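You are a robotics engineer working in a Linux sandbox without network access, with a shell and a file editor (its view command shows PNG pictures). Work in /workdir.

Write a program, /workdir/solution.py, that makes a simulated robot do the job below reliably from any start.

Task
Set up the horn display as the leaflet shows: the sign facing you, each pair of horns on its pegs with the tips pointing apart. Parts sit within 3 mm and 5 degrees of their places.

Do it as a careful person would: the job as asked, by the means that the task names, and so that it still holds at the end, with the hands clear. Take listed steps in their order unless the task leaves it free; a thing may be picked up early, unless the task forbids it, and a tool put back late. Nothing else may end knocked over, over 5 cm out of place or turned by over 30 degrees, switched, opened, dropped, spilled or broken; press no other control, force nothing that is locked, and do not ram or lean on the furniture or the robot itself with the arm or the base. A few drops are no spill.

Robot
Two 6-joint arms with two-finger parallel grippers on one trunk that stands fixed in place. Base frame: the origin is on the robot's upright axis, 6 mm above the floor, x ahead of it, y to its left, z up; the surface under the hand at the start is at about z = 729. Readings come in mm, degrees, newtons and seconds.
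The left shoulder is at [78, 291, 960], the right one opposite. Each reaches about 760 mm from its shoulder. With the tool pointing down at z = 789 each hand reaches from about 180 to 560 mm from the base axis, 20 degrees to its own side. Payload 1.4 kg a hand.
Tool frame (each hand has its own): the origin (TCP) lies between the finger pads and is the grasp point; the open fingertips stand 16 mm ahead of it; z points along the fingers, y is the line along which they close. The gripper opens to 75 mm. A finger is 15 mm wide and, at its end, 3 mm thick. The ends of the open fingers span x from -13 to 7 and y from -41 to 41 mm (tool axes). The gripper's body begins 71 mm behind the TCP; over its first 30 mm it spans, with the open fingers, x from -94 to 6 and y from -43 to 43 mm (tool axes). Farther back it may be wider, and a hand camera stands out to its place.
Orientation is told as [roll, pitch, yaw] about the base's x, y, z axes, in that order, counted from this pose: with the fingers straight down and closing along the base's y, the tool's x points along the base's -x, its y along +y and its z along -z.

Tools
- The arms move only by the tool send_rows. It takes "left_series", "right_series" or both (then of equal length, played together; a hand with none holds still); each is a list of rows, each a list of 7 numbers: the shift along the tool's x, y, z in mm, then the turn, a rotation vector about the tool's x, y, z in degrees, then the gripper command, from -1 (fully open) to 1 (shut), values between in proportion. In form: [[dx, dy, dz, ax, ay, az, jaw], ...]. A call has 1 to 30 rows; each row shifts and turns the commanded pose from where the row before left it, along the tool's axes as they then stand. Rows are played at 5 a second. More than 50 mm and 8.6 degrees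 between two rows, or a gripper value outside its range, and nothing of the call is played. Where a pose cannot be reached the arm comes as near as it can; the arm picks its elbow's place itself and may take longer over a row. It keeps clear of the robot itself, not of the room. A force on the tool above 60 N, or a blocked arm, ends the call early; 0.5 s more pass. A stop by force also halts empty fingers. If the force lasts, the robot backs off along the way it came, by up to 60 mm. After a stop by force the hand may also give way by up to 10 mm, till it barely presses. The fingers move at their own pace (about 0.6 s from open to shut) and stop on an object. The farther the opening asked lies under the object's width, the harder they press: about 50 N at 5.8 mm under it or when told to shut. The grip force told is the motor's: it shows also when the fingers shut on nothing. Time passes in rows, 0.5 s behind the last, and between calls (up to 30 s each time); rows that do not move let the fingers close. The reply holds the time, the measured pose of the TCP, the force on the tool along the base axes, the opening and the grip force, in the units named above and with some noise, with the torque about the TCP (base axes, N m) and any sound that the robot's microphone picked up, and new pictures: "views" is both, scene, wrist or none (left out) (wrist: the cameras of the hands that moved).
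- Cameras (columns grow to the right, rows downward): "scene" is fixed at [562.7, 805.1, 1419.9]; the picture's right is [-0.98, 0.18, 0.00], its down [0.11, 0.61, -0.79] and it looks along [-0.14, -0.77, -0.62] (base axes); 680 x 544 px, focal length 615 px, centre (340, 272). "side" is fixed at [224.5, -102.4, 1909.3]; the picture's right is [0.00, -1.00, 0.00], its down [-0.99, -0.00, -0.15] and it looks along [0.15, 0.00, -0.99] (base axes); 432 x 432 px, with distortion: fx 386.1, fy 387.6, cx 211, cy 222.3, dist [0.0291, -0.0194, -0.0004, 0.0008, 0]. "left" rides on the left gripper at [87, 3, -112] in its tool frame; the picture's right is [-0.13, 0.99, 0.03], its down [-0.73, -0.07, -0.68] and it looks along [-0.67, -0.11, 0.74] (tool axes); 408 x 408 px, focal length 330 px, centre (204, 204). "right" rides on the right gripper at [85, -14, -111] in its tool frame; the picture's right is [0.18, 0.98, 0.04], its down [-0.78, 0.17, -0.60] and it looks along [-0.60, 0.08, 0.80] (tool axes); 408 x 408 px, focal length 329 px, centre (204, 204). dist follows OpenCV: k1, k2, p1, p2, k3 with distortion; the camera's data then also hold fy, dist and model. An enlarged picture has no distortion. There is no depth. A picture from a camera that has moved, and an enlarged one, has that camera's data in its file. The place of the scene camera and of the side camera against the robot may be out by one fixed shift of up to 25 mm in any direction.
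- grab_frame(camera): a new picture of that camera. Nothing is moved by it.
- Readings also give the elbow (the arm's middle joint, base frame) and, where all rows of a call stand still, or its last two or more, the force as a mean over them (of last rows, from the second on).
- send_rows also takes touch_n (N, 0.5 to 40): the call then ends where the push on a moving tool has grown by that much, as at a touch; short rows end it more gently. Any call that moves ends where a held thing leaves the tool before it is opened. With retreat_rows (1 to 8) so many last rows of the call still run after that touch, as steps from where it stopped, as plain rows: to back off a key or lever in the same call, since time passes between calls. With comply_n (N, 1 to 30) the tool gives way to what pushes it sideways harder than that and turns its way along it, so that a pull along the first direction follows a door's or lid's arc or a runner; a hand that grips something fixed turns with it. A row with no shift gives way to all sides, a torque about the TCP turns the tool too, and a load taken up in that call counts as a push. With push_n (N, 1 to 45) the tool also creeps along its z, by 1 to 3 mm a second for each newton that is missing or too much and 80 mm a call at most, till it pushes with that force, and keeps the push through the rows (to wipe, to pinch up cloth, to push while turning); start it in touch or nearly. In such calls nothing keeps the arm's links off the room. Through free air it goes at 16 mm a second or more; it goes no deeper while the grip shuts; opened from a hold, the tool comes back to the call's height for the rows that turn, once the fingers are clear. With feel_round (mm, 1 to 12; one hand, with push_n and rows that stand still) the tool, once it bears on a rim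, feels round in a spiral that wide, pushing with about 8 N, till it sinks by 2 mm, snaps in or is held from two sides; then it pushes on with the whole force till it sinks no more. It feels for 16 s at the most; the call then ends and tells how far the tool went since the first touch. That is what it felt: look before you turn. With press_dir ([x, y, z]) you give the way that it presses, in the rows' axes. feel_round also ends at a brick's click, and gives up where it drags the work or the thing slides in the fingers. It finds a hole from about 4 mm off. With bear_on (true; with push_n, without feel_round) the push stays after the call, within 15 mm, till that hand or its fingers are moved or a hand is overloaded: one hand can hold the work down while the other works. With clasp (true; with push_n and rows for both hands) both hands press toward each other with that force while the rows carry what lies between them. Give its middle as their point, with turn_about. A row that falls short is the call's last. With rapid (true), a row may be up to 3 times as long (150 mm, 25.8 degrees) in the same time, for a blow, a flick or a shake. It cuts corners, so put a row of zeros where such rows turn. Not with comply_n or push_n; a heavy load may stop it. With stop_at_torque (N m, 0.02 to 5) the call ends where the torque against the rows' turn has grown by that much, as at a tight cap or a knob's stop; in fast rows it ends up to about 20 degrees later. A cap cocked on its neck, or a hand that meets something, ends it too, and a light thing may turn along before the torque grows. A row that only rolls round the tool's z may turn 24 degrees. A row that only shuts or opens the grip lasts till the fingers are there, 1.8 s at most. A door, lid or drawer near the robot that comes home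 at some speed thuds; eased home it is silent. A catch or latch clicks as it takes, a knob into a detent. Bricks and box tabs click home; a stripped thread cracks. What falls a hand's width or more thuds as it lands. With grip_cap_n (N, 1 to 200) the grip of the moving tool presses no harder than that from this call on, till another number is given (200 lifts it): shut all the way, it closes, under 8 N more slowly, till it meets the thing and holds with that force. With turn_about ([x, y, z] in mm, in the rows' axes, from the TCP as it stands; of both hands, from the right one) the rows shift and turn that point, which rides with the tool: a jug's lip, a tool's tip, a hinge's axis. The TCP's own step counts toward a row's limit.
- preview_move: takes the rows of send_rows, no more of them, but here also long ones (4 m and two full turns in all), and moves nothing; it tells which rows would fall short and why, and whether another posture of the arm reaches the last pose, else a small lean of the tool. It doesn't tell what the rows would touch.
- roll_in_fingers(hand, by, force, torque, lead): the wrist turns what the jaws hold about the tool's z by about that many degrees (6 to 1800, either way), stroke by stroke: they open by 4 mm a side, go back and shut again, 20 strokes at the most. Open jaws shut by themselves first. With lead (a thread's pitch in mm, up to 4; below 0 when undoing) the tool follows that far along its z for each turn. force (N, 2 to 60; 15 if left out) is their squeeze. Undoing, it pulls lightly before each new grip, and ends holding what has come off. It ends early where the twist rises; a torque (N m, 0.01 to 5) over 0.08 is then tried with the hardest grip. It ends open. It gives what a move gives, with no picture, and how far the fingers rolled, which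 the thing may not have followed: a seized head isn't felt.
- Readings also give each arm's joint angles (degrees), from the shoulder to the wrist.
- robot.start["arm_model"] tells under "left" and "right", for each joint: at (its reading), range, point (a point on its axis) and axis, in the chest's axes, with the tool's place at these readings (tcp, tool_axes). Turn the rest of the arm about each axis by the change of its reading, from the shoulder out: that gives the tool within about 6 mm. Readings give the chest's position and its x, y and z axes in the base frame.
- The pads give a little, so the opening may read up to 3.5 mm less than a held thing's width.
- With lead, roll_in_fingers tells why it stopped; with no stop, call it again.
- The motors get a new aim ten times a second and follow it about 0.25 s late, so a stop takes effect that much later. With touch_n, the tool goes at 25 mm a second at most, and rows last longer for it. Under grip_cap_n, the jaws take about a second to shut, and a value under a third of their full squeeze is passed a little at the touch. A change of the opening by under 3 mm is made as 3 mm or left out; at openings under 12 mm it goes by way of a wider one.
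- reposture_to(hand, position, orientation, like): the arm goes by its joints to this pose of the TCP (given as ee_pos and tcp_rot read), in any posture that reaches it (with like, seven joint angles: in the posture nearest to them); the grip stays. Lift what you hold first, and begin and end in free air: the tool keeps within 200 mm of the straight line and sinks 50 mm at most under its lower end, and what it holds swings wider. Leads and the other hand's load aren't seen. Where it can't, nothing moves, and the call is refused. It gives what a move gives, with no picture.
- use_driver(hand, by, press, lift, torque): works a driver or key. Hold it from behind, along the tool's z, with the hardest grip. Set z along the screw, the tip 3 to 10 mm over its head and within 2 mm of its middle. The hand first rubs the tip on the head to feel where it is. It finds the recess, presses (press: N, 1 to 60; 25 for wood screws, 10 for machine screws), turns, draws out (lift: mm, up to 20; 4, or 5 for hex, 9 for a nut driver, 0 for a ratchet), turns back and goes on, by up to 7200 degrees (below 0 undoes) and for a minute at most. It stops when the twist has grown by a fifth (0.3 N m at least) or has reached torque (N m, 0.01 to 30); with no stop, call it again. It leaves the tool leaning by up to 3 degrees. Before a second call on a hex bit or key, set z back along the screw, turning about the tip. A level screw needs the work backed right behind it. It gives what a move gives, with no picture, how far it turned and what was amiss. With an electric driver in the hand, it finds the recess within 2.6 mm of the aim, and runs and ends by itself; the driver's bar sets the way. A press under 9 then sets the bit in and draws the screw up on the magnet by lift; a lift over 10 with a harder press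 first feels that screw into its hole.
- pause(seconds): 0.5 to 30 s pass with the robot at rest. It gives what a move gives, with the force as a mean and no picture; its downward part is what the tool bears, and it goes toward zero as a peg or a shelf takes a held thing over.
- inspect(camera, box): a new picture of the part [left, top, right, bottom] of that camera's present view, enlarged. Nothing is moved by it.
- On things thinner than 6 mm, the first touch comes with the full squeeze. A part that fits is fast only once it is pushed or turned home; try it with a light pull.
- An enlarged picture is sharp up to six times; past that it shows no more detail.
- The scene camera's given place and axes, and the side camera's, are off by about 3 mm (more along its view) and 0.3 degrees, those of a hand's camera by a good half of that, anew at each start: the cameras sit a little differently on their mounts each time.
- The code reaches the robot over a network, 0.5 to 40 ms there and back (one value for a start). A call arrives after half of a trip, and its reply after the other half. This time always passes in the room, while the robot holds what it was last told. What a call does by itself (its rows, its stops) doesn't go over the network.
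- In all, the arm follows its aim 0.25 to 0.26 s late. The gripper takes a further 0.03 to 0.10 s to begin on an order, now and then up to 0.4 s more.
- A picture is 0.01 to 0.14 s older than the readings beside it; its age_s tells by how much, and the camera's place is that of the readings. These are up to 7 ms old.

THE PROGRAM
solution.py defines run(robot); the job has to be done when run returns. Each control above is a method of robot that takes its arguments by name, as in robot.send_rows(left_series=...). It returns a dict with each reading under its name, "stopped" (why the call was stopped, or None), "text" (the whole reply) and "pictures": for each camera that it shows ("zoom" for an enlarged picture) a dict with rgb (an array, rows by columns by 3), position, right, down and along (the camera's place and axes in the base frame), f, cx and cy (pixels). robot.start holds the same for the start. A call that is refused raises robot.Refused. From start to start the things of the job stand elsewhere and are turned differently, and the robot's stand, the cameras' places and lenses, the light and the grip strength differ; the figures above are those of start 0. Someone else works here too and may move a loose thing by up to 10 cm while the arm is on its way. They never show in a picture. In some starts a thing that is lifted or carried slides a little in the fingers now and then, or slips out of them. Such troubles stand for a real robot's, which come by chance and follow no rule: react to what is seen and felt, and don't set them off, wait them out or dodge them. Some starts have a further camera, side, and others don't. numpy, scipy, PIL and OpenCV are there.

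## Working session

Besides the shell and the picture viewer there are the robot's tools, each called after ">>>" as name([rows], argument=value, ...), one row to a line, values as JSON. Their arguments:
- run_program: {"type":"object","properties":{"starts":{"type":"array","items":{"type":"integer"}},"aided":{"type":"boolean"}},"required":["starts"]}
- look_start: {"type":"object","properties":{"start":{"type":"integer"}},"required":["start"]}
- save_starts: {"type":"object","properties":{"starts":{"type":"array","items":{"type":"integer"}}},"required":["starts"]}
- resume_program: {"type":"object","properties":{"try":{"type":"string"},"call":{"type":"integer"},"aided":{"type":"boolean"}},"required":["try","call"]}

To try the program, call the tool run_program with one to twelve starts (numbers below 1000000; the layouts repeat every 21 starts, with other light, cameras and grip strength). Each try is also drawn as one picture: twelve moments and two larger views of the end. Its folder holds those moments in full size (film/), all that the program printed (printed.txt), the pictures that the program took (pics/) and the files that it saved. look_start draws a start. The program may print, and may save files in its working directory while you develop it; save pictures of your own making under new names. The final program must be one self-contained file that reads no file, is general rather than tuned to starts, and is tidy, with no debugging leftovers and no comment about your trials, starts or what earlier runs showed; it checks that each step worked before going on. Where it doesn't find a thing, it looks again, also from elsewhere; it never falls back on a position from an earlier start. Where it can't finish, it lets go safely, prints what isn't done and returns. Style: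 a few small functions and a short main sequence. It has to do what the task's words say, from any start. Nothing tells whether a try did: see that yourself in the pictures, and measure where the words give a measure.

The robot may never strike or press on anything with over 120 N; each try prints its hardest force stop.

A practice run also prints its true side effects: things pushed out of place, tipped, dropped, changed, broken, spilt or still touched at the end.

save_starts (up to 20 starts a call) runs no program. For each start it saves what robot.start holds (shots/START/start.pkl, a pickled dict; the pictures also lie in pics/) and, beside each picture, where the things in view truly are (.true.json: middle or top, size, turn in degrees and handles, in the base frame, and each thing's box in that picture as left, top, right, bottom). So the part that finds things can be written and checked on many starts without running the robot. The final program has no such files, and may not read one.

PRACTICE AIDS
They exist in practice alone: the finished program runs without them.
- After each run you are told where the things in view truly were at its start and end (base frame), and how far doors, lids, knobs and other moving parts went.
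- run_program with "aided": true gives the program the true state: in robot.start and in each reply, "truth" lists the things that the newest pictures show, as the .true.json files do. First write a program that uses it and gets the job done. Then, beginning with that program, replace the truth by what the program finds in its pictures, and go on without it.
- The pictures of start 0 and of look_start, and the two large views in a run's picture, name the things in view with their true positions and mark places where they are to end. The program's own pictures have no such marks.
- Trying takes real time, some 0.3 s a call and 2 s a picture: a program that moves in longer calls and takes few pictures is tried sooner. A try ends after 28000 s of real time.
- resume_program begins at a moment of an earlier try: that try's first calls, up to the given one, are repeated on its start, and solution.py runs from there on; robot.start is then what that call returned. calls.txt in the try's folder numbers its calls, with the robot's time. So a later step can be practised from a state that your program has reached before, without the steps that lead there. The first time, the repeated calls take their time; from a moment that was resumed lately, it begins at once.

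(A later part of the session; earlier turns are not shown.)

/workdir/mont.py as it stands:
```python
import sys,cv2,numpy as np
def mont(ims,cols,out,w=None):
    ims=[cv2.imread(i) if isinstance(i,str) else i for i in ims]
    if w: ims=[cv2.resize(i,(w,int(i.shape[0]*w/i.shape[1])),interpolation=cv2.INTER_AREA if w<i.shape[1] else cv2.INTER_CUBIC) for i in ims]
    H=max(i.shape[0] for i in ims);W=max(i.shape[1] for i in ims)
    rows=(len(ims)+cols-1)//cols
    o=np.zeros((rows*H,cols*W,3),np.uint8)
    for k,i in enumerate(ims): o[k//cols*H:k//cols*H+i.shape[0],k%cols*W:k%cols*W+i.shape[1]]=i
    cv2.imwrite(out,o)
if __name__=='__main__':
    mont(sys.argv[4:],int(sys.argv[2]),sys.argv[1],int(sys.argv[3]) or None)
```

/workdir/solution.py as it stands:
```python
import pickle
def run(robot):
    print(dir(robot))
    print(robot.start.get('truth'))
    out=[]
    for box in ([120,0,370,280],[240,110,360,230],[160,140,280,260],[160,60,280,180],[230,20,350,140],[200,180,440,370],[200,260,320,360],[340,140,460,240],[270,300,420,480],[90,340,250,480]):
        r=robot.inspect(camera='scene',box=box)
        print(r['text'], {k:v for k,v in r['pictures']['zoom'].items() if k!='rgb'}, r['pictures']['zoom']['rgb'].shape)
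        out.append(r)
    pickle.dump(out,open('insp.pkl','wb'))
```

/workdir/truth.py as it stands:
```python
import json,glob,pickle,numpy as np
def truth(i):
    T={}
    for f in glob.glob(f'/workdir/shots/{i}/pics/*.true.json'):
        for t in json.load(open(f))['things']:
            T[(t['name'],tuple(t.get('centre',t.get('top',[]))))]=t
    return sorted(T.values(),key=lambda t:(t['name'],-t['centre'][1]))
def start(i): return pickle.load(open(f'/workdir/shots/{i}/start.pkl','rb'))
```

```bash
cd /workdir; mkdir -p src; cat > src/geom.py <<'E'
# ---------------------------------------------------------------- geometry
X, Y, Z = np.eye(3)
DOWN = np.diag([-1.0, 1.0, -1.0])


def unit(v):
    v = np.asarray(v, float)
    return v / np.maximum(np.linalg.norm(v, axis=-1, keepdims=True), 1e-12)


def norm(v):
    return np.linalg.norm(v, axis=-1)


def rot(vector):
    """Rotation matrix (or matrices) of a rotation vector in degrees."""
    return Rotation.from_rotvec(np.asarray(vector, float), degrees=True).as_matrix()


def rotvec(R):
    return Rotation.from_matrix(R[..., :3, :3]).as_rotvec(degrees=True)


def pose(p=(0, 0, 0), R=np.eye(3)):
    p, R = np.asarray(p, float), np.asarray(R, float)
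    T = np.zeros(np.broadcast_shapes(p.shape[:-1], R.shape[:-2]) + (4, 4))
    T[..., :3, :3], T[..., :3, 3], T[..., 3, 3] = R, p, 1
    return T


def turn(vector):
    return pose(R=rot(vector))


def inv(T):
    R = np.swapaxes(T[..., :3, :3], -1, -2)
    return pose(-(R @ T[..., :3, 3:])[..., 0], R)


def apply(T, points):
    """Points (n, 3) carried by one pose or by each of many."""
    return np.asarray(points, float) @ np.swapaxes(T[..., :3, :3], -1, -2) + (
        T[:3, 3] if T.ndim == 2 else T[..., None, :3, 3])


def step(v):
    """The pose of a shift (mm) and a turn (degrees) given as six numbers."""
    return pose(v[..., :3], rot(v[..., 3:]))


def offset(A, B):
    """The six numbers that lead from pose A to pose B, in A's axes."""
    D = inv(A) @ B
    return np.concatenate([D[..., :3, 3], rotvec(D)], -1)


def between(A, B, t):
    return A @ step(np.multiply.outer(t, offset(A, B)))


def heading(T):
    return np.degrees(np.arctan2(T[..., 1, 0], T[..., 0, 0]))


def wrap(angle):
    return (angle + 180) % 360 - 180

E
cat > src/kin.py <<'E'
# ---------------------------------------------------------------- kinematics
SHOULDER = {"left": np.array([60.0, 300.0, 960.0]), "right": np.array([60.0, -300.0, 960.0])}
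LINKS = np.array([[0, 0, 0], [20, 0, 0], [0, 0, 264], [245, 0, 60], [0, 0, -74], [0, 0, 0.0]])
FLANGE = pose([-44, 0, -166.3], DOWN)
AXES = (2, 1, 1, 1, 0, 2)
LOW = np.array([-148, -88, -76, -178, -88, -118.0])
HIGH = np.array([148, 118, 85, -2, 88, 118.0])


def joints_of(hand, reading):
    """Joint readings as turns about AXES, zero with the forearm level and the tool down."""
    q, sign = reading[hand + "_joint angles"], 1 if hand == "left" else -1
    return np.array([-sign * q[0], q[1], q[3] - 90, q[4] - 90, sign * (q[5] - 90), sign * q[6]])


def frames(hand, q):
    """The frames of the six links and of the tool, for one or many postures."""
    q = np.radians(q)
    T, out = pose(SHOULDER[hand]), []
    for j, axis in enumerate(AXES):
        a, b = (axis + 1) % 3, (axis + 2) % 3
        J = np.broadcast_to(pose(LINKS[j]), q.shape[:-1] + (4, 4)).copy()
        J[..., a, a] = J[..., b, b] = np.cos(q[..., j])
        J[..., b, a] = np.sin(q[..., j])
        J[..., a, b] = -J[..., b, a]
        T = T @ J
        out.append(T)
    return out + [T @ FLANGE]


def solve_arm(hand, T):
    """Joint angles for tool poses, and the room (degrees) left to the nearest limit."""
    F = T @ inv(FLANGE)
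    w = F[..., :3, 3] - SHOULDER[hand]
    q1 = np.arctan2(w[..., 1], w[..., 0])
    out = np.stack([np.cos(q1), np.sin(q1), 0 * q1], -1)
    across = np.stack([-np.sin(q1), np.cos(q1), 0 * q1], -1)
    up = F[..., :3, 2]
    side = np.einsum("...i,...ij->...j", across, F[..., :3, :3])
    pitch = np.arctan2((up * out).sum(-1), up[..., 2])
    q5, q6 = -np.arcsin(np.clip(side[..., 2], -1, 1)), np.arctan2(side[..., 0], side[..., 1])
    r = np.hypot(w[..., 0], w[..., 1]) - LINKS[1, 0] - LINKS[4, 2] * np.sin(pitch)
    h = w[..., 2] - LINKS[4, 2] * np.cos(pitch)
    upper, fore, d = norm(LINKS[2]), norm(LINKS[3]), np.hypot(r, h)
    bend = np.arccos(np.clip((d * d - upper ** 2 - fore ** 2) / (2 * upper * fore), -1, 1))
    q2 = np.arctan2(r, h) - np.arctan2(fore * np.sin(bend), upper + fore * np.cos(bend))
    q3 = bend - np.arctan2(LINKS[3, 0], LINKS[3, 2])
    q = np.degrees(np.stack([q1, q2, q3, pitch - q2 - q3, q5, q6], -1))
    return q, np.minimum(np.minimum(q - LOW, HIGH - q).min(-1), upper + fore - d)

E
cat > src/head.py <<'E'
import itertools

import cv2
import numpy as np
from scipy import ndimage, optimize
from scipy.spatial.transform import Rotation

E
cat > exp1.py <<'E'
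import pickle,time
np.set_printoptions(precision=1,suppress=True,linewidth=200)
def rd(r,h): return pose(r[h+'_ee_pos'],Rotation.from_euler('xyz',r[h+'_tcp_rot'],degrees=True).as_matrix()@DOWN)
def run(robot):
    import os; print(os.getcwd(),os.cpu_count())
    r=robot.start; h='left'
    C=rd(r,h)
    def send(rows,**k):
        nonlocal r,C
        t=time.time(); P=rd(r,h)
        r=robot.send_rows(left_series=rows,**k)
        for w in rows: C=C@step(np.array(w[:6],float)); P=P@step(np.array(w[:6],float))
        T=rd(r,h)
        print(len(rows),np.array(rows[0]),'t',r['time_s'],'fromC',offset(C,T),'fromP',offset(P,T),'F',r['left_ft_force'],'fk',offset(frames(h,joints_of(h,r))[-1],T),r['left_grip_width'],r['stopped'],'%.1f'%(time.time()-t))
    z=[0,0,0,0,0,0,-1]
    send([z]);print(r['text']);send([z]*3)
    send([[-30,-30,0,0,0,0,-1]]*5);print(r['text'],r.keys())
    send([z]);send([z]*5);send([z]*10)
    for ax in range(6):
        for sg in (1,-1):
            for i in range(5):
                w=list(z);w[ax]=sg*(1 if ax<3 else .5); send([w])
    send([[0,0,20,0,0,0,-1]]*4);send([z]*3)
    send([[0,0,-20,0,0,0,-1]]*4);send([z]*3)
    send([[0,0,0,0,-6,0,-1]]*5);send([z]*3)
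    send([[-20,0,12,0,0,0,-1]]*6);send([z]*3)
    for j in (0,.5,.8,.9,1,.8,.5,0): send([z[:6]+[j]])
    print(robot.preview_move(left_series=[[-300,0,0,0,0,0,0]]))
E
cat src/head.py src/geom.py src/kin.py exp1.py > solution.py
python3 -c "
exec(open('solution.py').read())
q=np.random.uniform(LOW,HIGH,(10000,6));T=frames('left',q)[-1];q2,m=solve_arm('left',T);print((abs(q-q2).max(1)<1e-3).mean(),abs(frames('left',q2)[-1]-T)[m>0].max())"
```

```text
0.7708 1.3642420526593924e-12
```

>>> run_program(starts=[4], aided=true)

```text
start 4: the program ran to its end; ended at 71 s after 83 calls; force stops 0; side effects: none; picture: runs/005_start4/film.png
truly, at the start (base frame, mm): stepped side middle [513.0, 120.0, 825.0], turned 81.0 degrees; peg shelf middle [328.0, 121.0, 765.0], turned 81.0 degrees; stepped side middle [454.0, -247.0, 825.0], turned 81.0 degrees; peg shelf middle [278.0, -190.0, 765.0], turned 81.0 degrees; stall sign middle [356.0, -43.0, 783.0], turned 81.0 degrees; black stall horn middle [456.0, 330.0, 780.0], turned 67.0 degrees; black stall horn middle [532.0, 189.0, 780.0], turned 72.0 degrees; blue stall horn middle [290.0, -464.0, 769.0], turned 134.0 degrees; blue stall horn middle [542.0, 343.0, 769.0], turned 90.0 degrees; red stall horn middle [329.0, -350.0, 780.0], turned -117.0 degrees; red stall horn middle [481.0, -438.0, 780.0], turned -125.0 degrees; green stall horn middle [353.0, -285.0, 780.0], turned -153.0 degrees; green stall horn middle [413.0, 259.0, 780.0], turned 126.0 degrees; white stall horn middle [360.0, 311.0, 780.0], turned 1.0 degrees; white stall horn middle [445.0, 208.0, 780.0], turned 143.0 degrees; gold stall horn middle [512.0, -345.0, 780.0], turned 62.0 degrees
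truly, at the end (base frame, mm): stepped side middle [513.0, 120.0, 825.0], turned 81.0 degrees; peg shelf middle [328.0, 121.0, 765.0], turned 81.0 degrees; stepped side middle [454.0, -247.0, 825.0], turned 81.0 degrees; peg shelf middle [278.0, -190.0, 765.0], turned 81.0 degrees; stall sign middle [356.0, -43.0, 783.0], turned 81.0 degrees; black stall horn middle [456.0, 330.0, 780.0], turned 67.0 degrees; black stall horn middle [532.0, 189.0, 780.0], turned 72.0 degrees; blue stall horn middle [290.0, -464.0, 769.0], turned 134.0 degrees; blue stall horn middle [542.0, 343.0, 769.0], turned 90.0 degrees; red stall horn middle [329.0, -350.0, 780.0], turned -117.0 degrees; red stall horn middle [481.0, -438.0, 780.0], turned -125.0 degrees; green stall horn middle [353.0, -285.0, 780.0], turned -153.0 degrees; green stall horn middle [413.0, 259.0, 780.0], turned 126.0 degrees; white stall horn middle [360.0, 311.0, 780.0], turned 1.0 degrees; white stall horn middle [445.0, 208.0, 780.0], turned 143.0 degrees; gold stall horn middle [512.0, -345.0, 780.0], turned 62.0 degrees
would fall short': "row 1 (row 1: the arm can't take that pose from this posture; short by 253.0 mm and 0.0 degrees; no clear posture reaches the last pose from here)", 'truth': [{'name': 'stepped side', 'centre': [513.0, 120.0, 825.0], 'size': [8.0, 128.0, 153.0], 'yaw': 81.0, 'tilt': 0, 'foot_top_z': [748.0, 901.0]}, {'name': 'peg shelf', 'centre': [328.0, 121.0, 765.0], 'size': [278.0, 48.0, 19.0], 'yaw': 81.0, 'tilt': 0, 'foot_top_z': [756.0, 775.0]}, {'name': 'stepped side', 'centre': [454.0, -247.0, 825.0], 'size': [8.0, 128.0, 153.0], 'yaw': 81.0, 'tilt': 0, 'foot_top_z': [748.0, 901.0]}, {'name': 'peg shelf', 'centre': [278.0, -190.0, 765.0], 'size': [278.0, 48.0, 19.0], 'yaw': 81.0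, 'tilt': 0, 'foot_top_z': [756.0, 775.0]}, {'name': 'stall sign', 'centre': [356.0, -43.0, 783.0], 'size': [278.0, 6.0, 70.0], 'yaw': 81.0, 'tilt': 0, 'foot_top_z': [748.0, 818.0]}, {'name': 'black stall horn', 'centre': [456.0, 330.0, 780.0], 'size': [30.0, 38.0, 63.0], 'yaw': 67.0, 'tilt': 0, 'foot_top_z': [748.0, 811.0]}, {'name': 'black stall horn', 'centre': [532.0, 189.0, 780.0], 'size': [30.0, 38.0, 63.0], 'yaw': 72.0, 'tilt': 0, 'foot_top_z': [748.0, 811.0]}, {'name': 'blue stall horn', 'centre': [290.0, -464.0, 769.0], 'size': [30.0, 38.0, 63.0], 'yaw': 134.0, 'tilt': 0, 'foot_top_z': [738.0, 801.0]}, {'name': 'blue stall horn', 'centre': [542.0, 343.0, 769.0], 'size': [30.0, 38.0, 63.0], 'yaw': 90.0, 'tilt': 0, 'foot_top_z': [738.0, 801.0]}, {'name': 'red stall horn', 'centre': [329.0, -350.0, 780.0], 'size': [30.0, 38.0, 63.0], 'yaw': -117.0, 'tilt': 0, 'foot_top_z': [748.0, 811.0]}, {'name': 'red stall horn', 'centre': [481.0, -438.0, 780.0], 'size': [30.0, 38.0, 63.0], 'yaw': -125.0, 'tilt': 0, 'foot_top_z': [748.0, 811.0]}, {'name': 'green stall horn', 'centre': [353.0, -285.0, 780.0], 'size': [30.0, 38.0, 63.0], 'yaw': -153.0, 'tilt': 0, 'foot_top_z': [748.0, 811.0]}, {'name': 'green stall horn', 'centre': [413.0, 259.0, 780.0], 'size': [30.0, 38.0, 63.0], 'yaw': 126.0, 'tilt': 0, 'foot_top_z': [748.0, 811.0]}, {'name': 'white stall horn', 'centre': [360.0, 311.0, 780.0], 'size': [30.0, 38.0, 63.0], 'yaw': 1.0, 'tilt': 0, 'foot_top_z': [748.0, 811.0]}, {'name': 'white stall horn', 'centre': [445.0, 208.0, 780.0], 'size': [30.0, 38.0, 63.0], 'yaw': 143.0, 'tilt': 0, 'foot_top_z': [748.0, 811.0]}, {'name': 'gold stall horn', 'centre': [512.0, -345.0, 780.0], 'size': [30.0, 38.0, 63.0], 'yaw': 62.0, 'tilt': 0, 'foot_top_z': [748.0, 811.0]}], 'pictures': {}}
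```

```bash
cd /workdir; grep -v "^{" runs/005_start4/printed.txt | sed 's/  */ /g; s/\[ /[/g; s/ \]/]/g' | sed 's/fromP[^F]*//; s/fk \[[^]]*\]//' | cut -c1-200 | grep -v -e ^right -e ^chest -e ^left_ | awk 'NR<38 || NR%2==0'; grep -o 'fk \[[^]]*\]' runs/005_start4/printed.txt | awk 'NR%20==0'
```

```text
/workdir/runs/005_start4 2
1 [0 0 0 0 0 0 -1] t 0.8 fromC [-0.1 0.1 0. 0. 0. 0.] F [0.7, -0.9, 1.1]  75.0 None 0.6
time_s: 0.8
left joints allow a turn about the tool's z of: [90.0, -150.0]
3 [0 0 0 0 0 0 -1] t 1.9 fromC [-0.1 0.1 0. 0. 0. 0.] F [1.1, 0.0, -0.3]  75.0 None 0.6
5 [-30 -30 0 0 0 0 -1] t 3.4 fromC [0.6 -0.8 -1.2 0.4 -0.1 0.2] F [-2.0, 0.0, -0.9]  75.0 None 1.0
time_s: 3.4
left joints allow a turn about the tool's z of: [120.0, -120.0]
1 [0 0 0 0 0 0 -1] t 4.2 fromC [0.3 -1.3 -0.9 0.4 -0. 0.2] F [0.8, 0.2, -0.3]  75.0 None 0.5
5 [0 0 0 0 0 0 -1] t 5.7 fromC [0.3 -1.3 -0.9 0.4 -0. 0.2] F [0.6, 0.8, 0.7]  75.0 None 0.9
10 [0 0 0 0 0 0 -1] t 8.2 fromC [0.3 -1.3 -0.9 0.4 -0. 0.2] F [0.5, 0.2, 0.3]  75.0 None 1.6
1 [1 0 0 0 0 0 -1] t 9.0 fromC [-0.7 -1.3 -0.8 0.4 -0. 0.2] F [0.3, -0.2, 0.1]  75.0 None 0.4
1 [1 0 0 0 0 0 -1] t 9.7 fromC [-0.2 -0.9 -0.1 0.4 0.2 0.2] F [1.4, 0.2, -0.7]  75.0 None 0.5
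1 [1 0 0 0 0 0 -1] t 10.4 fromC [0.1 -1.8 0.4 0.4 0.2 0.2] F [1.2, -0.2, 0.5]  75.0 None 0.4
1 [1 0 0 0 0 0 -1] t 11.2 fromC [0.2 -1.8 -0.1 0.4 0.3 0.2] F [1.9, -0.7, 0.8]  75.0 None 0.4
1 [1 0 0 0 0 0 -1] t 11.9 fromC [0.4 -1.4 0.1 0.4 0.3 0.2] F [1.6, 0.8, 0.8]  75.0 None 0.6
1 [-1 0 0 0 0 0 -1] t 12.7 fromC [0.3 -1.2 -0.9 0.4 -0. 0.1] F [-0.5, -0.2, -0.5]  75.0 None 0.4
1 [-1 0 0 0 0 0 -1] t 13.6 fromC [-0.5 -1.2 -1.1 0.4 -0.1 0.1] F [1.3, 0.0, 0.4]  75.0 None 0.6
1 [-1 0 0 0 0 0 -1] t 14.3 fromC [-0.2 -1.3 -0.7 0.4 -0.1 0.2] F [-1.0, 1.3, -0.1]  75.0 None 0.4
1 [-1 0 0 0 0 0 -1] t 15.1 fromC [0.8 -1.3 -0.7 0.4 -0.1 0.2] F [-1.6, 0.5, -1.0]  75.0 None 0.4
1 [-1 0 0 0 0 0 -1] t 15.8 fromC [-0.2 -1.2 -1. 0.4 -0.1 0.1] F [-0.3, 0.3, -0.5]  75.0 None 0.5
1 [0 1 0 0 0 0 -1] t 16.6 fromC [0.2 -1.5 -0.6 0.4 -0.1 -0.] F [0.4, 0.7, 0.6]  75.0 None 0.5
1 [0 1 0 0 0 0 -1] t 17.3 fromC [-0.7 -2.1 -0.7 0.4 -0.1 -0.] F [0.3, -0.2, -0.8]  75.0 None 0.7
1 [0 1 0 0 0 0 -1] t 18.0 fromC [-0.2 -2.1 -0.1 0.4 0. -0.1] F [1.1, 0.4, -0.2]  75.0 None 0.4
1 [0 1 0 0 0 0 -1] t 18.8 fromC [-0. -1.4 -0.5 0.4 0.1 -0.1] F [-0.1, 1.0, 0.3]  75.0 None 0.5
1 [0 1 0 0 0 0 -1] t 19.5 fromC [0.2 -1.7 0. 0.4 0.1 -0.1] F [-0.1, 0.5, 0.0]  75.0 None 0.4
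1 [0 -1 0 0 0 0 -1] t 20.2 fromC [0.2 -1.1 0.1 0.4 0.1 0.] F [1.0, 0.3, 0.2]  75.0 None 0.5
1 [0 -1 0 0 0 0 -1] t 21.0 fromC [-0.5 -1.4 -0.2 0.4 -0. 0.1] F [-0.2, 0.3, -0.1]  75.0 None 0.5
1 [0 -1 0 0 0 0 -1] t 21.7 fromC [0.1 -0.9 0.1 0.4 0.1 0.1] F [0.7, 0.4, 0.5]  75.0 None 0.4
1 [0 -1 0 0 0 0 -1] t 22.5 fromC [0.2 -0.5 0.4 0.4 0.2 0.2] F [1.0, -0.6, 1.1]  75.0 None 0.5
1 [0 -1 0 0 0 0 -1] t 23.2 fromC [-0.6 -0.6 -0.8 0.4 -0. 0.2] F [-0.7, 0.0, -0.9]  75.0 None 0.4
1 [0 0 1 0 0 0 -1] t 23.9 fromC [-0.8 -0.3 -1.3 0.4 -0. 0.2] F [-0.6, 0.2, -0.7]  75.0 None 0.4
1 [0 0 1 0 0 0 -1] t 24.7 fromC [-0.4 -1.2 -0.7 0.4 0.1 0.2] F [-0.3, 0.0, 0.2]  75.0 None 0.5
1 [0 0 1 0 0 0 -1] t 25.4 fromC [0.3 -0.8 -0. 0.4 0.2 0.1] F [2.5, -0.2, 0.7]  75.0 None 0.5
1 [0 0 1 0 0 0 -1] t 26.1 fromC [0.6 -1. 0.6 0.4 0.3 0.1] F [0.3, -0.2, 0.2]  75.0 None 0.4
1 [0 0 1 0 0 0 -1] t 26.9 fromC [0.8 -1. 0.1 0.4 0.3 0.1] F [1.3, -0.2, 1.0]  75.0 None 0.4
1 [0 0 -1 0 0 0 -1] t 27.6 fromC [-0.2 -1.3 -0. 0.4 0.1 0.2] F [-0.5, 0.2, -0.2]  75.0 None 0.6
1 [0 0 -1 0 0 0 -1] t 28.4 fromC [-0.8 -1.2 -0. 0.4 -0. 0.2] F [-1.2, 0.3, -0.1]  75.0 None 0.4
1 [0 0 -1 0 0 0 -1] t 29.8 fromC [-0.5 -1. 0.2 0.4 -0.1 0.1] F [-1.2, 1.6, -0.3]  75.0 None 0.4
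1 [0. 0. 0. 0.5 0. 0. -1.] t 31.3 fromC [-0.4 -0.2 0.1 0. -0.1 0.1] F [-2.0, -0.4, -0.6]  75.0 None 0.4
1 [0. 0. 0. 0.5 0. 0. -1.] t 32.8 fromC [-0.1 0.2 0.1 -0.3 0.1 -0.1] F [-1.7, 0.2, 0.1]  75.0 None 0.5
1 [0. 0. 0. 0.5 0. 0. -1.] t 34.3 fromC [-0.2 -0.2 -0.2 -0.1 0.1 -0.1] F [2.7, -0.2, 0.6]  75.0 None 0.4
1 [0. 0. 0. -0.5 0. 0. -1.] t 35.8 fromC [0.6 0.1 0.9 0.3 0.1 -0.] F [0.7, -0.5, 1.2]  75.0 None 0.4
1 [0. 0. 0. -0.5 0. 0. -1.] t 37.2 fromC [0.7 -0.2 -0.4 0.3 0.1 0.3] F [-1.1, 0.4, 0.4]  75.0 None 0.4
1 [0. 0. 0. 0. 0.5 0. -1.] t 38.7 fromC [-0.1 -0.1 -1.2 0.3 -0.1 0.] F [-0.3, 0.1, -1.0]  75.0 None 0.4
1 [0. 0. 0. 0. 0.5 0. -1.] t 40.2 fromC [0.1 -0.3 0.1 0.2 -0. 0.1] F [-1.2, 0.1, -0.5]  75.0 None 0.4
1 [0. 0. 0. 0. 0.5 0. -1.] t 41.6 fromC [-0.4 -0.5 -0.3 0.2 -0.2 0.1] F [-2.1, 0.6, -1.2]  75.0 None 0.4
1 [0. 0. 0. 0. -0.5 0. -1.] t 43.1 fromC [0.4 -0.5 0.9 -0. 0.3 0.2] F [1.4, 0.3, 0.3]  75.0 None 0.6
1 [0. 0. 0. 0. -0.5 0. -1.] t 44.6 fromC [1. 0. 0.1 -0. 0.2 0.2] F [1.3, -0.4, 0.2]  75.0 None 0.5
1 [0. 0. 0. 0. 0. 0.5 -1.] t 46.1 fromC [0.7 0.4 0.9 -0. 0.1 0.] F [-1.4, 0.8, -0.1]  75.0 None 0.4
1 [0. 0. 0. 0. 0. 0.5 -1.] t 47.5 fromC [-0.3 -0.6 -0.5 -0. -0. -0.3] F [-0.3, 0.1, -0.6]  75.0 None 0.4
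1 [0. 0. 0. 0. 0. 0.5 -1.] t 49.0 fromC [0.1 -0.3 0.4 -0. 0.1 -0.2] F [0.2, 0.0, -0.6]  75.0 None 0.4
1 [0. 0. 0. 0. 0. -0.5 -1.] t 50.5 fromC [-0.3 0.6 -0.2 0. -0.1 0.3] F [1.2, 0.8, 0.2]  75.0 None 0.4
1 [0. 0. 0. 0. 0. -0.5 -1.] t 52.0 fromC [0.3 -0.2 -0.5 -0. 0.1 0.4] F [-1.4, -0.5, -0.8]  75.0 None 0.4
4 [0 0 20 0 0 0 -1] t 54.2 fromC [1.2 -1.2 -1.3 0. -0. 0.3] F [1.4, -0.1, 0.6]  75.0 None 1.0
4 [0 0 -20 0 0 0 -1] t 56.6 fromC [0.3 -0.9 0.2 0. -0. 0.3] F [-2.7, 0.5, -0.3]  75.0 None 0.8
5 [0 0 0 0 -6 0 -1] t 59.3 fromC [0.9 0.4 0.3 0.1 0.3 0.] F [1.0, -0.4, 0.6]  75.0 None 1.1
6 [-20 0 12 0 0 0 -1] t 62.2 fromC [-0.4 -0.2 -1.2 -0.2 -0.1 -0.1] F [-2.1, -0.2, 0.1]  75.0 None 1.1
1 [0 0 0 0 0 0 0] t 64.3 fromC [-0.3 -0.3 -0.8 -0.2 -0.2 -0.1] F [0.0, -0.1, -0.2]  37.9 None 0.7
1 [0. 0. 0. 0. 0. 0. 0.8] t 66.1 fromC [0.2 -0.1 -0.9 -0.2 -0.2 -0.1] F [-1.2, 0.4, -0.5]  8.0 None 0.5
1 [0 0 0 0 0 0 1] t 67.8 fromC [0.8 -0.9 -0.1 -0.1 -0.2 0.] F [-0.5, -0.2, -0.4]  0.0 None 0.4
1 [0. 0. 0. 0. 0. 0. 0.5] t 69.7 fromC [0.4 -0.4 -0.2 -0.1 -0.2 0.] F [-0.4, 0.6, 0.1]  19.0 None 0.7
fk [-0.1 -0.1 -0.   0.   0.   0. ]
fk [ 0.1 -0.  -0.2  0.  -0.   0. ]
fk [ 0.2 -0.  -0.2 -0.   0.   0. ]
fk [-0.2  0.1 -0.2  0.  -0.1 -0. ]
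```

```bash
cd /workdir; cat > explib.py <<'E'
import pickle,time
np.set_printoptions(precision=1,suppress=True,linewidth=200)
def rd(r,h): return pose(r[h+'_ee_pos'],Rotation.from_euler('xyz',r[h+'_tcp_rot'],degrees=True).as_matrix()@DOWN)
def campose(p): return pose(p['position'],np.array([p['right'],p['down'],p['along']]).T)
def tool(p,tilt=0,az=0,roll=0,lean=0): return pose(p,rot(Z*az)@rot(-Y*tilt)@rot(X*lean)@rot(Z*roll)@DOWN)
class Ex:
    def __init__(s,robot):
        s.robot=robot;s.r=robot.start;s.C={h:rd(s.r,h) for h in SHOULDER};s.j={h:-1 for h in SHOULDER};s.log=[]
    def go(s,h,T,jaw=None,v=40,**k):
        if jaw is not None: s.j[h]=jaw
        q,m=solve_arm(h,T)
        if m<0: print('unreachable',T[:3,3],q); return False
        d=offset(s.C[h],T);n=int(max(1,np.ceil(max(norm(d[:3])/v,norm(d[3:])/8))))
        P=between(s.C[h],T,np.arange(n+1)/n);rows=[list(map(float,w))+[s.j[h]] for w in offset(P[:-1],P[1:])]
        for i in range(0,n,30): s.r=s.robot.send_rows(**{h+'_series':rows[i:i+30]},**k)
        s.C[h]=T
        if s.r['stopped']: print(s.r['stopped'])
        return True
    def pic(s,c,box=None,tag=''):
        r=s.robot.grab_frame(camera=c) if box is None else s.robot.inspect(camera=c,box=[int(b) for b in box])
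        p=list(r['pictures'].values())[0]
        s.log.append(dict(cam=c,pic=p,tag=tag,zoom=box,r={k:v for k,v in s.r.items() if k not in('pictures','text')},keys=list(r.keys())))
        return p
    def zoom(s,c,pt,mm,tag=''):
        p=s.robot.start['pictures'][c];T=campose(p)
        if c in SHOULDER: T=rd(s.r,c)@inv(rd(s.robot.start,c))@T
        v=apply(inv(T),[pt])[0];u=v[:2]/v[2]*p['f']+[p['cx'],p['cy']];w=mm/v[2]*p['f']/2
        H,W=p['rgb'].shape[:2];w=min(w,H/2);u=np.clip(u,w,[W-w,H-w])
        return s.pic(c,[u[0]-w,u[1]-w,u[0]+w,u[1]+w],tag)
    def save(s): pickle.dump(dict(start=s.robot.start,log=s.log),open('log.pkl','wb'))
E
cat > exp2.py <<'E'
def run(robot):
    e=Ex(robot);rng=np.random.default_rng(0)
    T=robot.start['truth'];sg=[t for t in T if 'sign' in t['name']][0]
    B=np.array(sg['centre'])+rot(Z*(sg['yaw']-90))@[115,0,-10]
    park={'left':tool([200,520,1000],0,40),'right':tool([200,-520,1000],0,-40)}
    for h in park: e.go(h,park[h])
    e.pic('scene');e.pic('side')
    for c in ('scene','side'):
        e.zoom(c,B,330,'base')
        for t in T[:5]: e.zoom(c,t['centre'],200 if 'side' in t['name'] else 320,t['name'])
    for h in park:
        M=inv(rd(robot.start,h))@campose(robot.start['pictures'][h]);n=0;P=[]
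        while n<20:
            p=np.array([rng.uniform(250,600),B[1]+rng.uniform(-300,300),rng.uniform(950,1050)])
            W=tool(p,rng.uniform(-25,30),np.degrees(np.arctan2(*(p-SHOULDER[h])[1::-1])),rng.uniform(-110,110),rng.uniform(-30,30))
            v=apply(inv(W@M),[B])[0]
            if solve_arm(h,W)[1]>8 and abs(v[0]/v[2])<.2 and -.4<v[1]/v[2]<-.1: P.append(W);n+=1
        while P:
            i=np.argmin([norm(offset(e.C[h],w)*[1,1,1,4,4,4]) for w in P]);e.go(h,P.pop(i));e.r=robot.pause(seconds=.5);e.pic(h,tag='cal')
        s=1 if h=='left' else -1
        for j,roll in ((-1,0),(0,45),(1,90)):
            e.go(h,tool([330,s*250,960],0,0,roll),j);e.r=robot.pause(seconds=1);e.pic(h,tag='jaw');e.zoom('scene',[360,s*250,1040],300,'jaw')
        e.go(h,park[h],-1)
    e.save()
E
cat src/head.py src/geom.py src/kin.py explib.py exp2.py > solution.py
```

```text
(no output)
```

>>> run_program(starts=[4,10,3], aided=true)

```text
start 4: the program ran to its end; ended at 134 s after 162 calls; force stops 0; side effects: none; picture: runs/006_start4/film.png
truly, at the start (base frame, mm): stepped side middle [513.0, 120.0, 825.0], turned 81.0 degrees; peg shelf middle [328.0, 121.0, 765.0], turned 81.0 degrees; stepped side middle [454.0, -247.0, 825.0], turned 81.0 degrees; peg shelf middle [278.0, -190.0, 765.0], turned 81.0 degrees; stall sign middle [356.0, -43.0, 783.0], turned 81.0 degrees; black stall horn middle [456.0, 330.0, 780.0], turned 67.0 degrees; black stall horn middle [532.0, 189.0, 780.0], turned 72.0 degrees; blue stall horn middle [290.0, -464.0, 769.0], turned 134.0 degrees; blue stall horn middle [542.0, 343.0, 769.0], turned 90.0 degrees; red stall horn middle [329.0, -350.0, 780.0], turned -117.0 degrees; red stall horn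 middle [481.0, -438.0, 780.0], turned -125.0 degrees; green stall horn middle [353.0, -285.0, 780.0], turned -153.0 degrees; green stall horn middle [413.0, 259.0, 780.0], turned 126.0 degrees; white stall horn middle [360.0, 311.0, 780.0], turned 1.0 degrees; white stall horn middle [445.0, 208.0, 780.0], turned 143.0 degrees; gold stall horn middle [512.0, -345.0, 780.0], turned 62.0 degrees
truly, at the end (base frame, mm): stepped side middle [513.0, 120.0, 825.0], turned 81.0 degrees; peg shelf middle [328.0, 121.0, 765.0], turned 81.0 degrees; stepped side middle [454.0, -247.0, 825.0], turned 81.0 degrees; peg shelf middle [278.0, -190.0, 765.0], turned 81.0 degrees; stall sign middle [356.0, -43.0, 783.0], turned 81.0 degrees; black stall horn middle [456.0, 330.0, 780.0], turned 67.0 degrees; black stall horn middle [532.0, 189.0, 780.0], turned 72.0 degrees; blue stall horn middle [290.0, -464.0, 769.0], turned 134.0 degrees; blue stall horn middle [542.0, 343.0, 769.0], turned 90.0 degrees; red stall horn middle [329.0, -350.0, 780.0], turned -117.0 degrees; red stall horn middle [481.0, -438.0, 780.0], turned -125.0 degrees; green stall horn middle [353.0, -285.0, 780.0], turned -153.0 degrees; green stall horn middle [413.0, 259.0, 780.0], turned 126.0 degrees; white stall horn middle [360.0, 311.0, 780.0], turned 1.0 degrees; white stall horn middle [445.0, 208.0, 780.0], turned 143.0 degrees; gold stall horn middle [512.0, -345.0, 780.0], turned 62.0 degrees

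start 10: the program ran to its end; ended at 129 s after 162 calls; force stops 0; side effects: none; picture: runs/006_start10/film.png
truly, at the start (base frame, mm): stepped side middle [561.0, 257.0, 837.0], turned 101.0 degrees; peg shelf middle [364.0, 213.0, 773.0], turned 99.0 degrees; stepped side middle [635.0, -133.0, 837.0], turned 101.0 degrees; peg shelf middle [438.0, -140.0, 773.0], turned 101.0 degrees; stall sign middle [463.0, 37.0, 792.0], turned 101.0 degrees; black stall horn middle [307.0, 416.0, 789.0], turned 100.0 degrees; black stall horn middle [475.0, -328.0, 789.0], turned -125.0 degrees; gold stall horn middle [736.0, -295.0, 789.0], turned -48.0 degrees; gold stall horn middle [679.0, -330.0, 789.0], turned 69.0 degrees; blue stall horn middle [441.0, 369.0, 789.0], turned 63.0 degrees; blue stall horn middle [604.0, 449.0, 789.0], turned 106.0 degrees; green stall horn middle [658.0, 331.0, 778.0], turned 28.0 degrees; green stall horn middle [436.0, 290.0, 789.0], turned -15.0 degrees; white stall horn middle [551.0, -359.0, 789.0], turned 126.0 degrees; white stall horn middle [421.0, 426.0, 789.0], turned 171.0 degrees; red stall horn middle [531.0, -183.0, 789.0], turned 26.0 degrees
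truly, at the end (base frame, mm): stepped side middle [561.0, 257.0, 837.0], turned 101.0 degrees; peg shelf middle [364.0, 213.0, 773.0], turned 99.0 degrees; stepped side middle [635.0, -133.0, 837.0], turned 101.0 degrees; peg shelf middle [438.0, -140.0, 773.0], turned 101.0 degrees; stall sign middle [463.0, 37.0, 792.0], turned 101.0 degrees; black stall horn middle [307.0, 416.0, 789.0], turned 100.0 degrees; black stall horn middle [475.0, -328.0, 789.0], turned -125.0 degrees; gold stall horn middle [736.0, -295.0, 789.0], turned -48.0 degrees; gold stall horn middle [679.0, -330.0, 789.0], turned 69.0 degrees; blue stall horn middle [441.0, 369.0, 789.0], turned 63.0 degrees; blue stall horn middle [604.0, 449.0, 789.0], turned 106.0 degrees; green stall horn middle [658.0, 331.0, 778.0], turned 28.0 degrees; green stall horn middle [436.0, 290.0, 789.0], turned -15.0 degrees; white stall horn middle [551.0, -359.0, 789.0], turned 126.0 degrees; white stall horn middle [421.0, 426.0, 789.0], turned 171.0 degrees; red stall horn middle [531.0, -183.0, 789.0], turned 26.0 degrees

start 3: the program ran to its end; ended at 135 s after 162 calls; force stops 0; side effects: none; picture: runs/006_start3/film.png
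truly, at the start (base frame, mm): stepped side middle [490.0, 98.0, 829.0], turned 90.0 degrees; peg shelf middle [295.0, 69.0, 767.0], turned 82.0 degrees; stepped side middle [428.0, -291.0, 829.0], turned 79.0 degrees; peg shelf middle [250.0, -257.0, 767.0], turned 82.0 degrees; stall sign middle [346.0, -84.0, 785.0], turned 82.0 degrees; black stall horn middle [365.0, 106.0, 782.0], turned 81.0 degrees; black stall horn middle [533.0, 178.0, 782.0], turned -60.0 degrees; red stall horn middle [340.0, -502.0, 782.0], turned -104.0 degrees; red stall horn middle [564.0, 297.0, 771.0], turned -143.0 degrees; gold stall horn middle [506.0, -415.0, 782.0], turned -141.0 degrees; gold stall horn middle [476.0, -488.0, 782.0], turned -73.0 degrees; green stall horn middle [317.0, -355.0, 782.0], turned -92.0 degrees; green stall horn middle [384.0, -341.0, 782.0], turned -107.0 degrees; white stall horn middle [486.0, 248.0, 782.0], turned 173.0 degrees; white stall horn middle [440.0, 185.0, 782.0], turned 173.0 degrees; blue stall horn middle [272.0, -565.0, 750.0], turned -61.0 degrees
truly, at the end (base frame, mm): stepped side middle [490.0, 98.0, 829.0], turned 90.0 degrees; peg shelf middle [295.0, 69.0, 767.0], turned 82.0 degrees; stepped side middle [428.0, -291.0, 829.0], turned 79.0 degrees; peg shelf middle [250.0, -257.0, 767.0], turned 82.0 degrees; stall sign middle [346.0, -84.0, 785.0], turned 82.0 degrees; black stall horn middle [365.0, 106.0, 782.0], turned 81.0 degrees; black stall horn middle [533.0, 178.0, 782.0], turned -60.0 degrees; red stall horn middle [340.0, -502.0, 782.0], turned -104.0 degrees; red stall horn middle [564.0, 297.0, 771.0], turned -143.0 degrees; gold stall horn middle [506.0, -415.0, 782.0], turned -141.0 degrees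; gold stall horn middle [476.0, -488.0, 782.0], turned -73.0 degrees; green stall horn middle [317.0, -355.0, 782.0], turned -92.0 degrees; green stall horn middle [384.0, -341.0, 782.0], turned -107.0 degrees; white stall horn middle [486.0, 248.0, 782.0], turned 173.0 degrees; white stall horn middle [440.0, 185.0, 782.0], turned 173.0 degrees; blue stall horn middle [272.0, -565.0, 750.0], turned -61.0 degrees
```

```bash
cd /workdir; ls -la --time-style=full-iso runs/*/log.pkl runs/*/solution.py
```

```text
-rw-r--r-- 1 agent agent      526 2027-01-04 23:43:21.237211531 +0000 runs/003_start1/solution.py
-rw-r--r-- 1 agent agent     5626 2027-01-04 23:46:20.937857736 +0000 runs/005_start4/solution.py
-rw-r--r-- 1 agent agent 44190450 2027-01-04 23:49:47.698003450 +0000 runs/006_start10/log.pkl
-rw-r--r-- 1 agent agent     7516 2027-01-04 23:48:01.335012789 +0000 runs/006_start10/solution.py
-rw-r--r-- 1 agent agent 44190408 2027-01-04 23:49:58.994003990 +0000 runs/006_start3/log.pkl
-rw-r--r-- 1 agent agent     7516 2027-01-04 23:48:10.742818978 +0000 runs/006_start3/solution.py
-rw-r--r-- 1 agent agent 44190397 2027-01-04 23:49:47.998003464 +0000 runs/006_start4/log.pkl
-rw-r--r-- 1 agent agent     7516 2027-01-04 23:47:58.985894539 +0000 runs/006_start4/solution.py
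```

```bash
cd /workdir; df -h . | tail -1; cat > dev.py <<'E'
import pickle,json,glob,time,sys
for _f in ('head','geom','kin'): exec(open(f'/workdir/src/{_f}.py').read())
exec(open('/workdir/explib.py').read())
from mont import mont
from truth import truth,start
def load(n): return pickle.load(open(glob.glob(f'/workdir/runs/{n}/log.pkl')[0],'rb'))
def bgr(p): return np.ascontiguousarray(p['rgb'][...,::-1])
E
python3 -c "
from dev import *
L=load('006_start4')['log']
print([(i,l['cam'],l['tag']) for i,l in enumerate(L) if l['tag']!='cal'],L[0]['keys'])
mont([bgr(l['pic']) for l in L if l['tag']=='cal'][::4]+[bgr(l['pic']) for l in L if l['tag']=='jaw' and l['cam']!='scene'][:5],5,'tmp/m.jpg')
mont([(255*(bgr(l['pic'])/255)**.6).astype('u1') for l in L if l['tag']=='jaw' and l['cam']=='scene'],3,'tmp/m2.jpg')
"
```

```text
/dev/vda        252G  1.7G   80G   3% /
[(0, 'scene', ''), (1, 'side', ''), (2, 'scene', 'base'), (3, 'scene', 'stepped side'), (4, 'scene', 'peg shelf'), (5, 'scene', 'stepped side'), (6, 'scene', 'peg shelf'), (7, 'scene', 'stall sign'), (8, 'side', 'base'), (9, 'side', 'stepped side'), (10, 'side', 'peg shelf'), (11, 'side', 'stepped side'), (12, 'side', 'peg shelf'), (13, 'side', 'stall sign'), (34, 'left', 'jaw'), (35, 'scene', 'jaw'), (36, 'left', 'jaw'), (37, 'scene', 'jaw'), (38, 'left', 'jaw'), (39, 'scene', 'jaw'), (60, 'right', 'jaw'), (61, 'scene', 'jaw'), (62, 'right', 'jaw'), (63, 'scene', 'jaw'), (64, 'right', 'jaw'), (65, 'scene', 'jaw')] ['stopped', 'text', 'taken', 'truth', 'pictures']
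```

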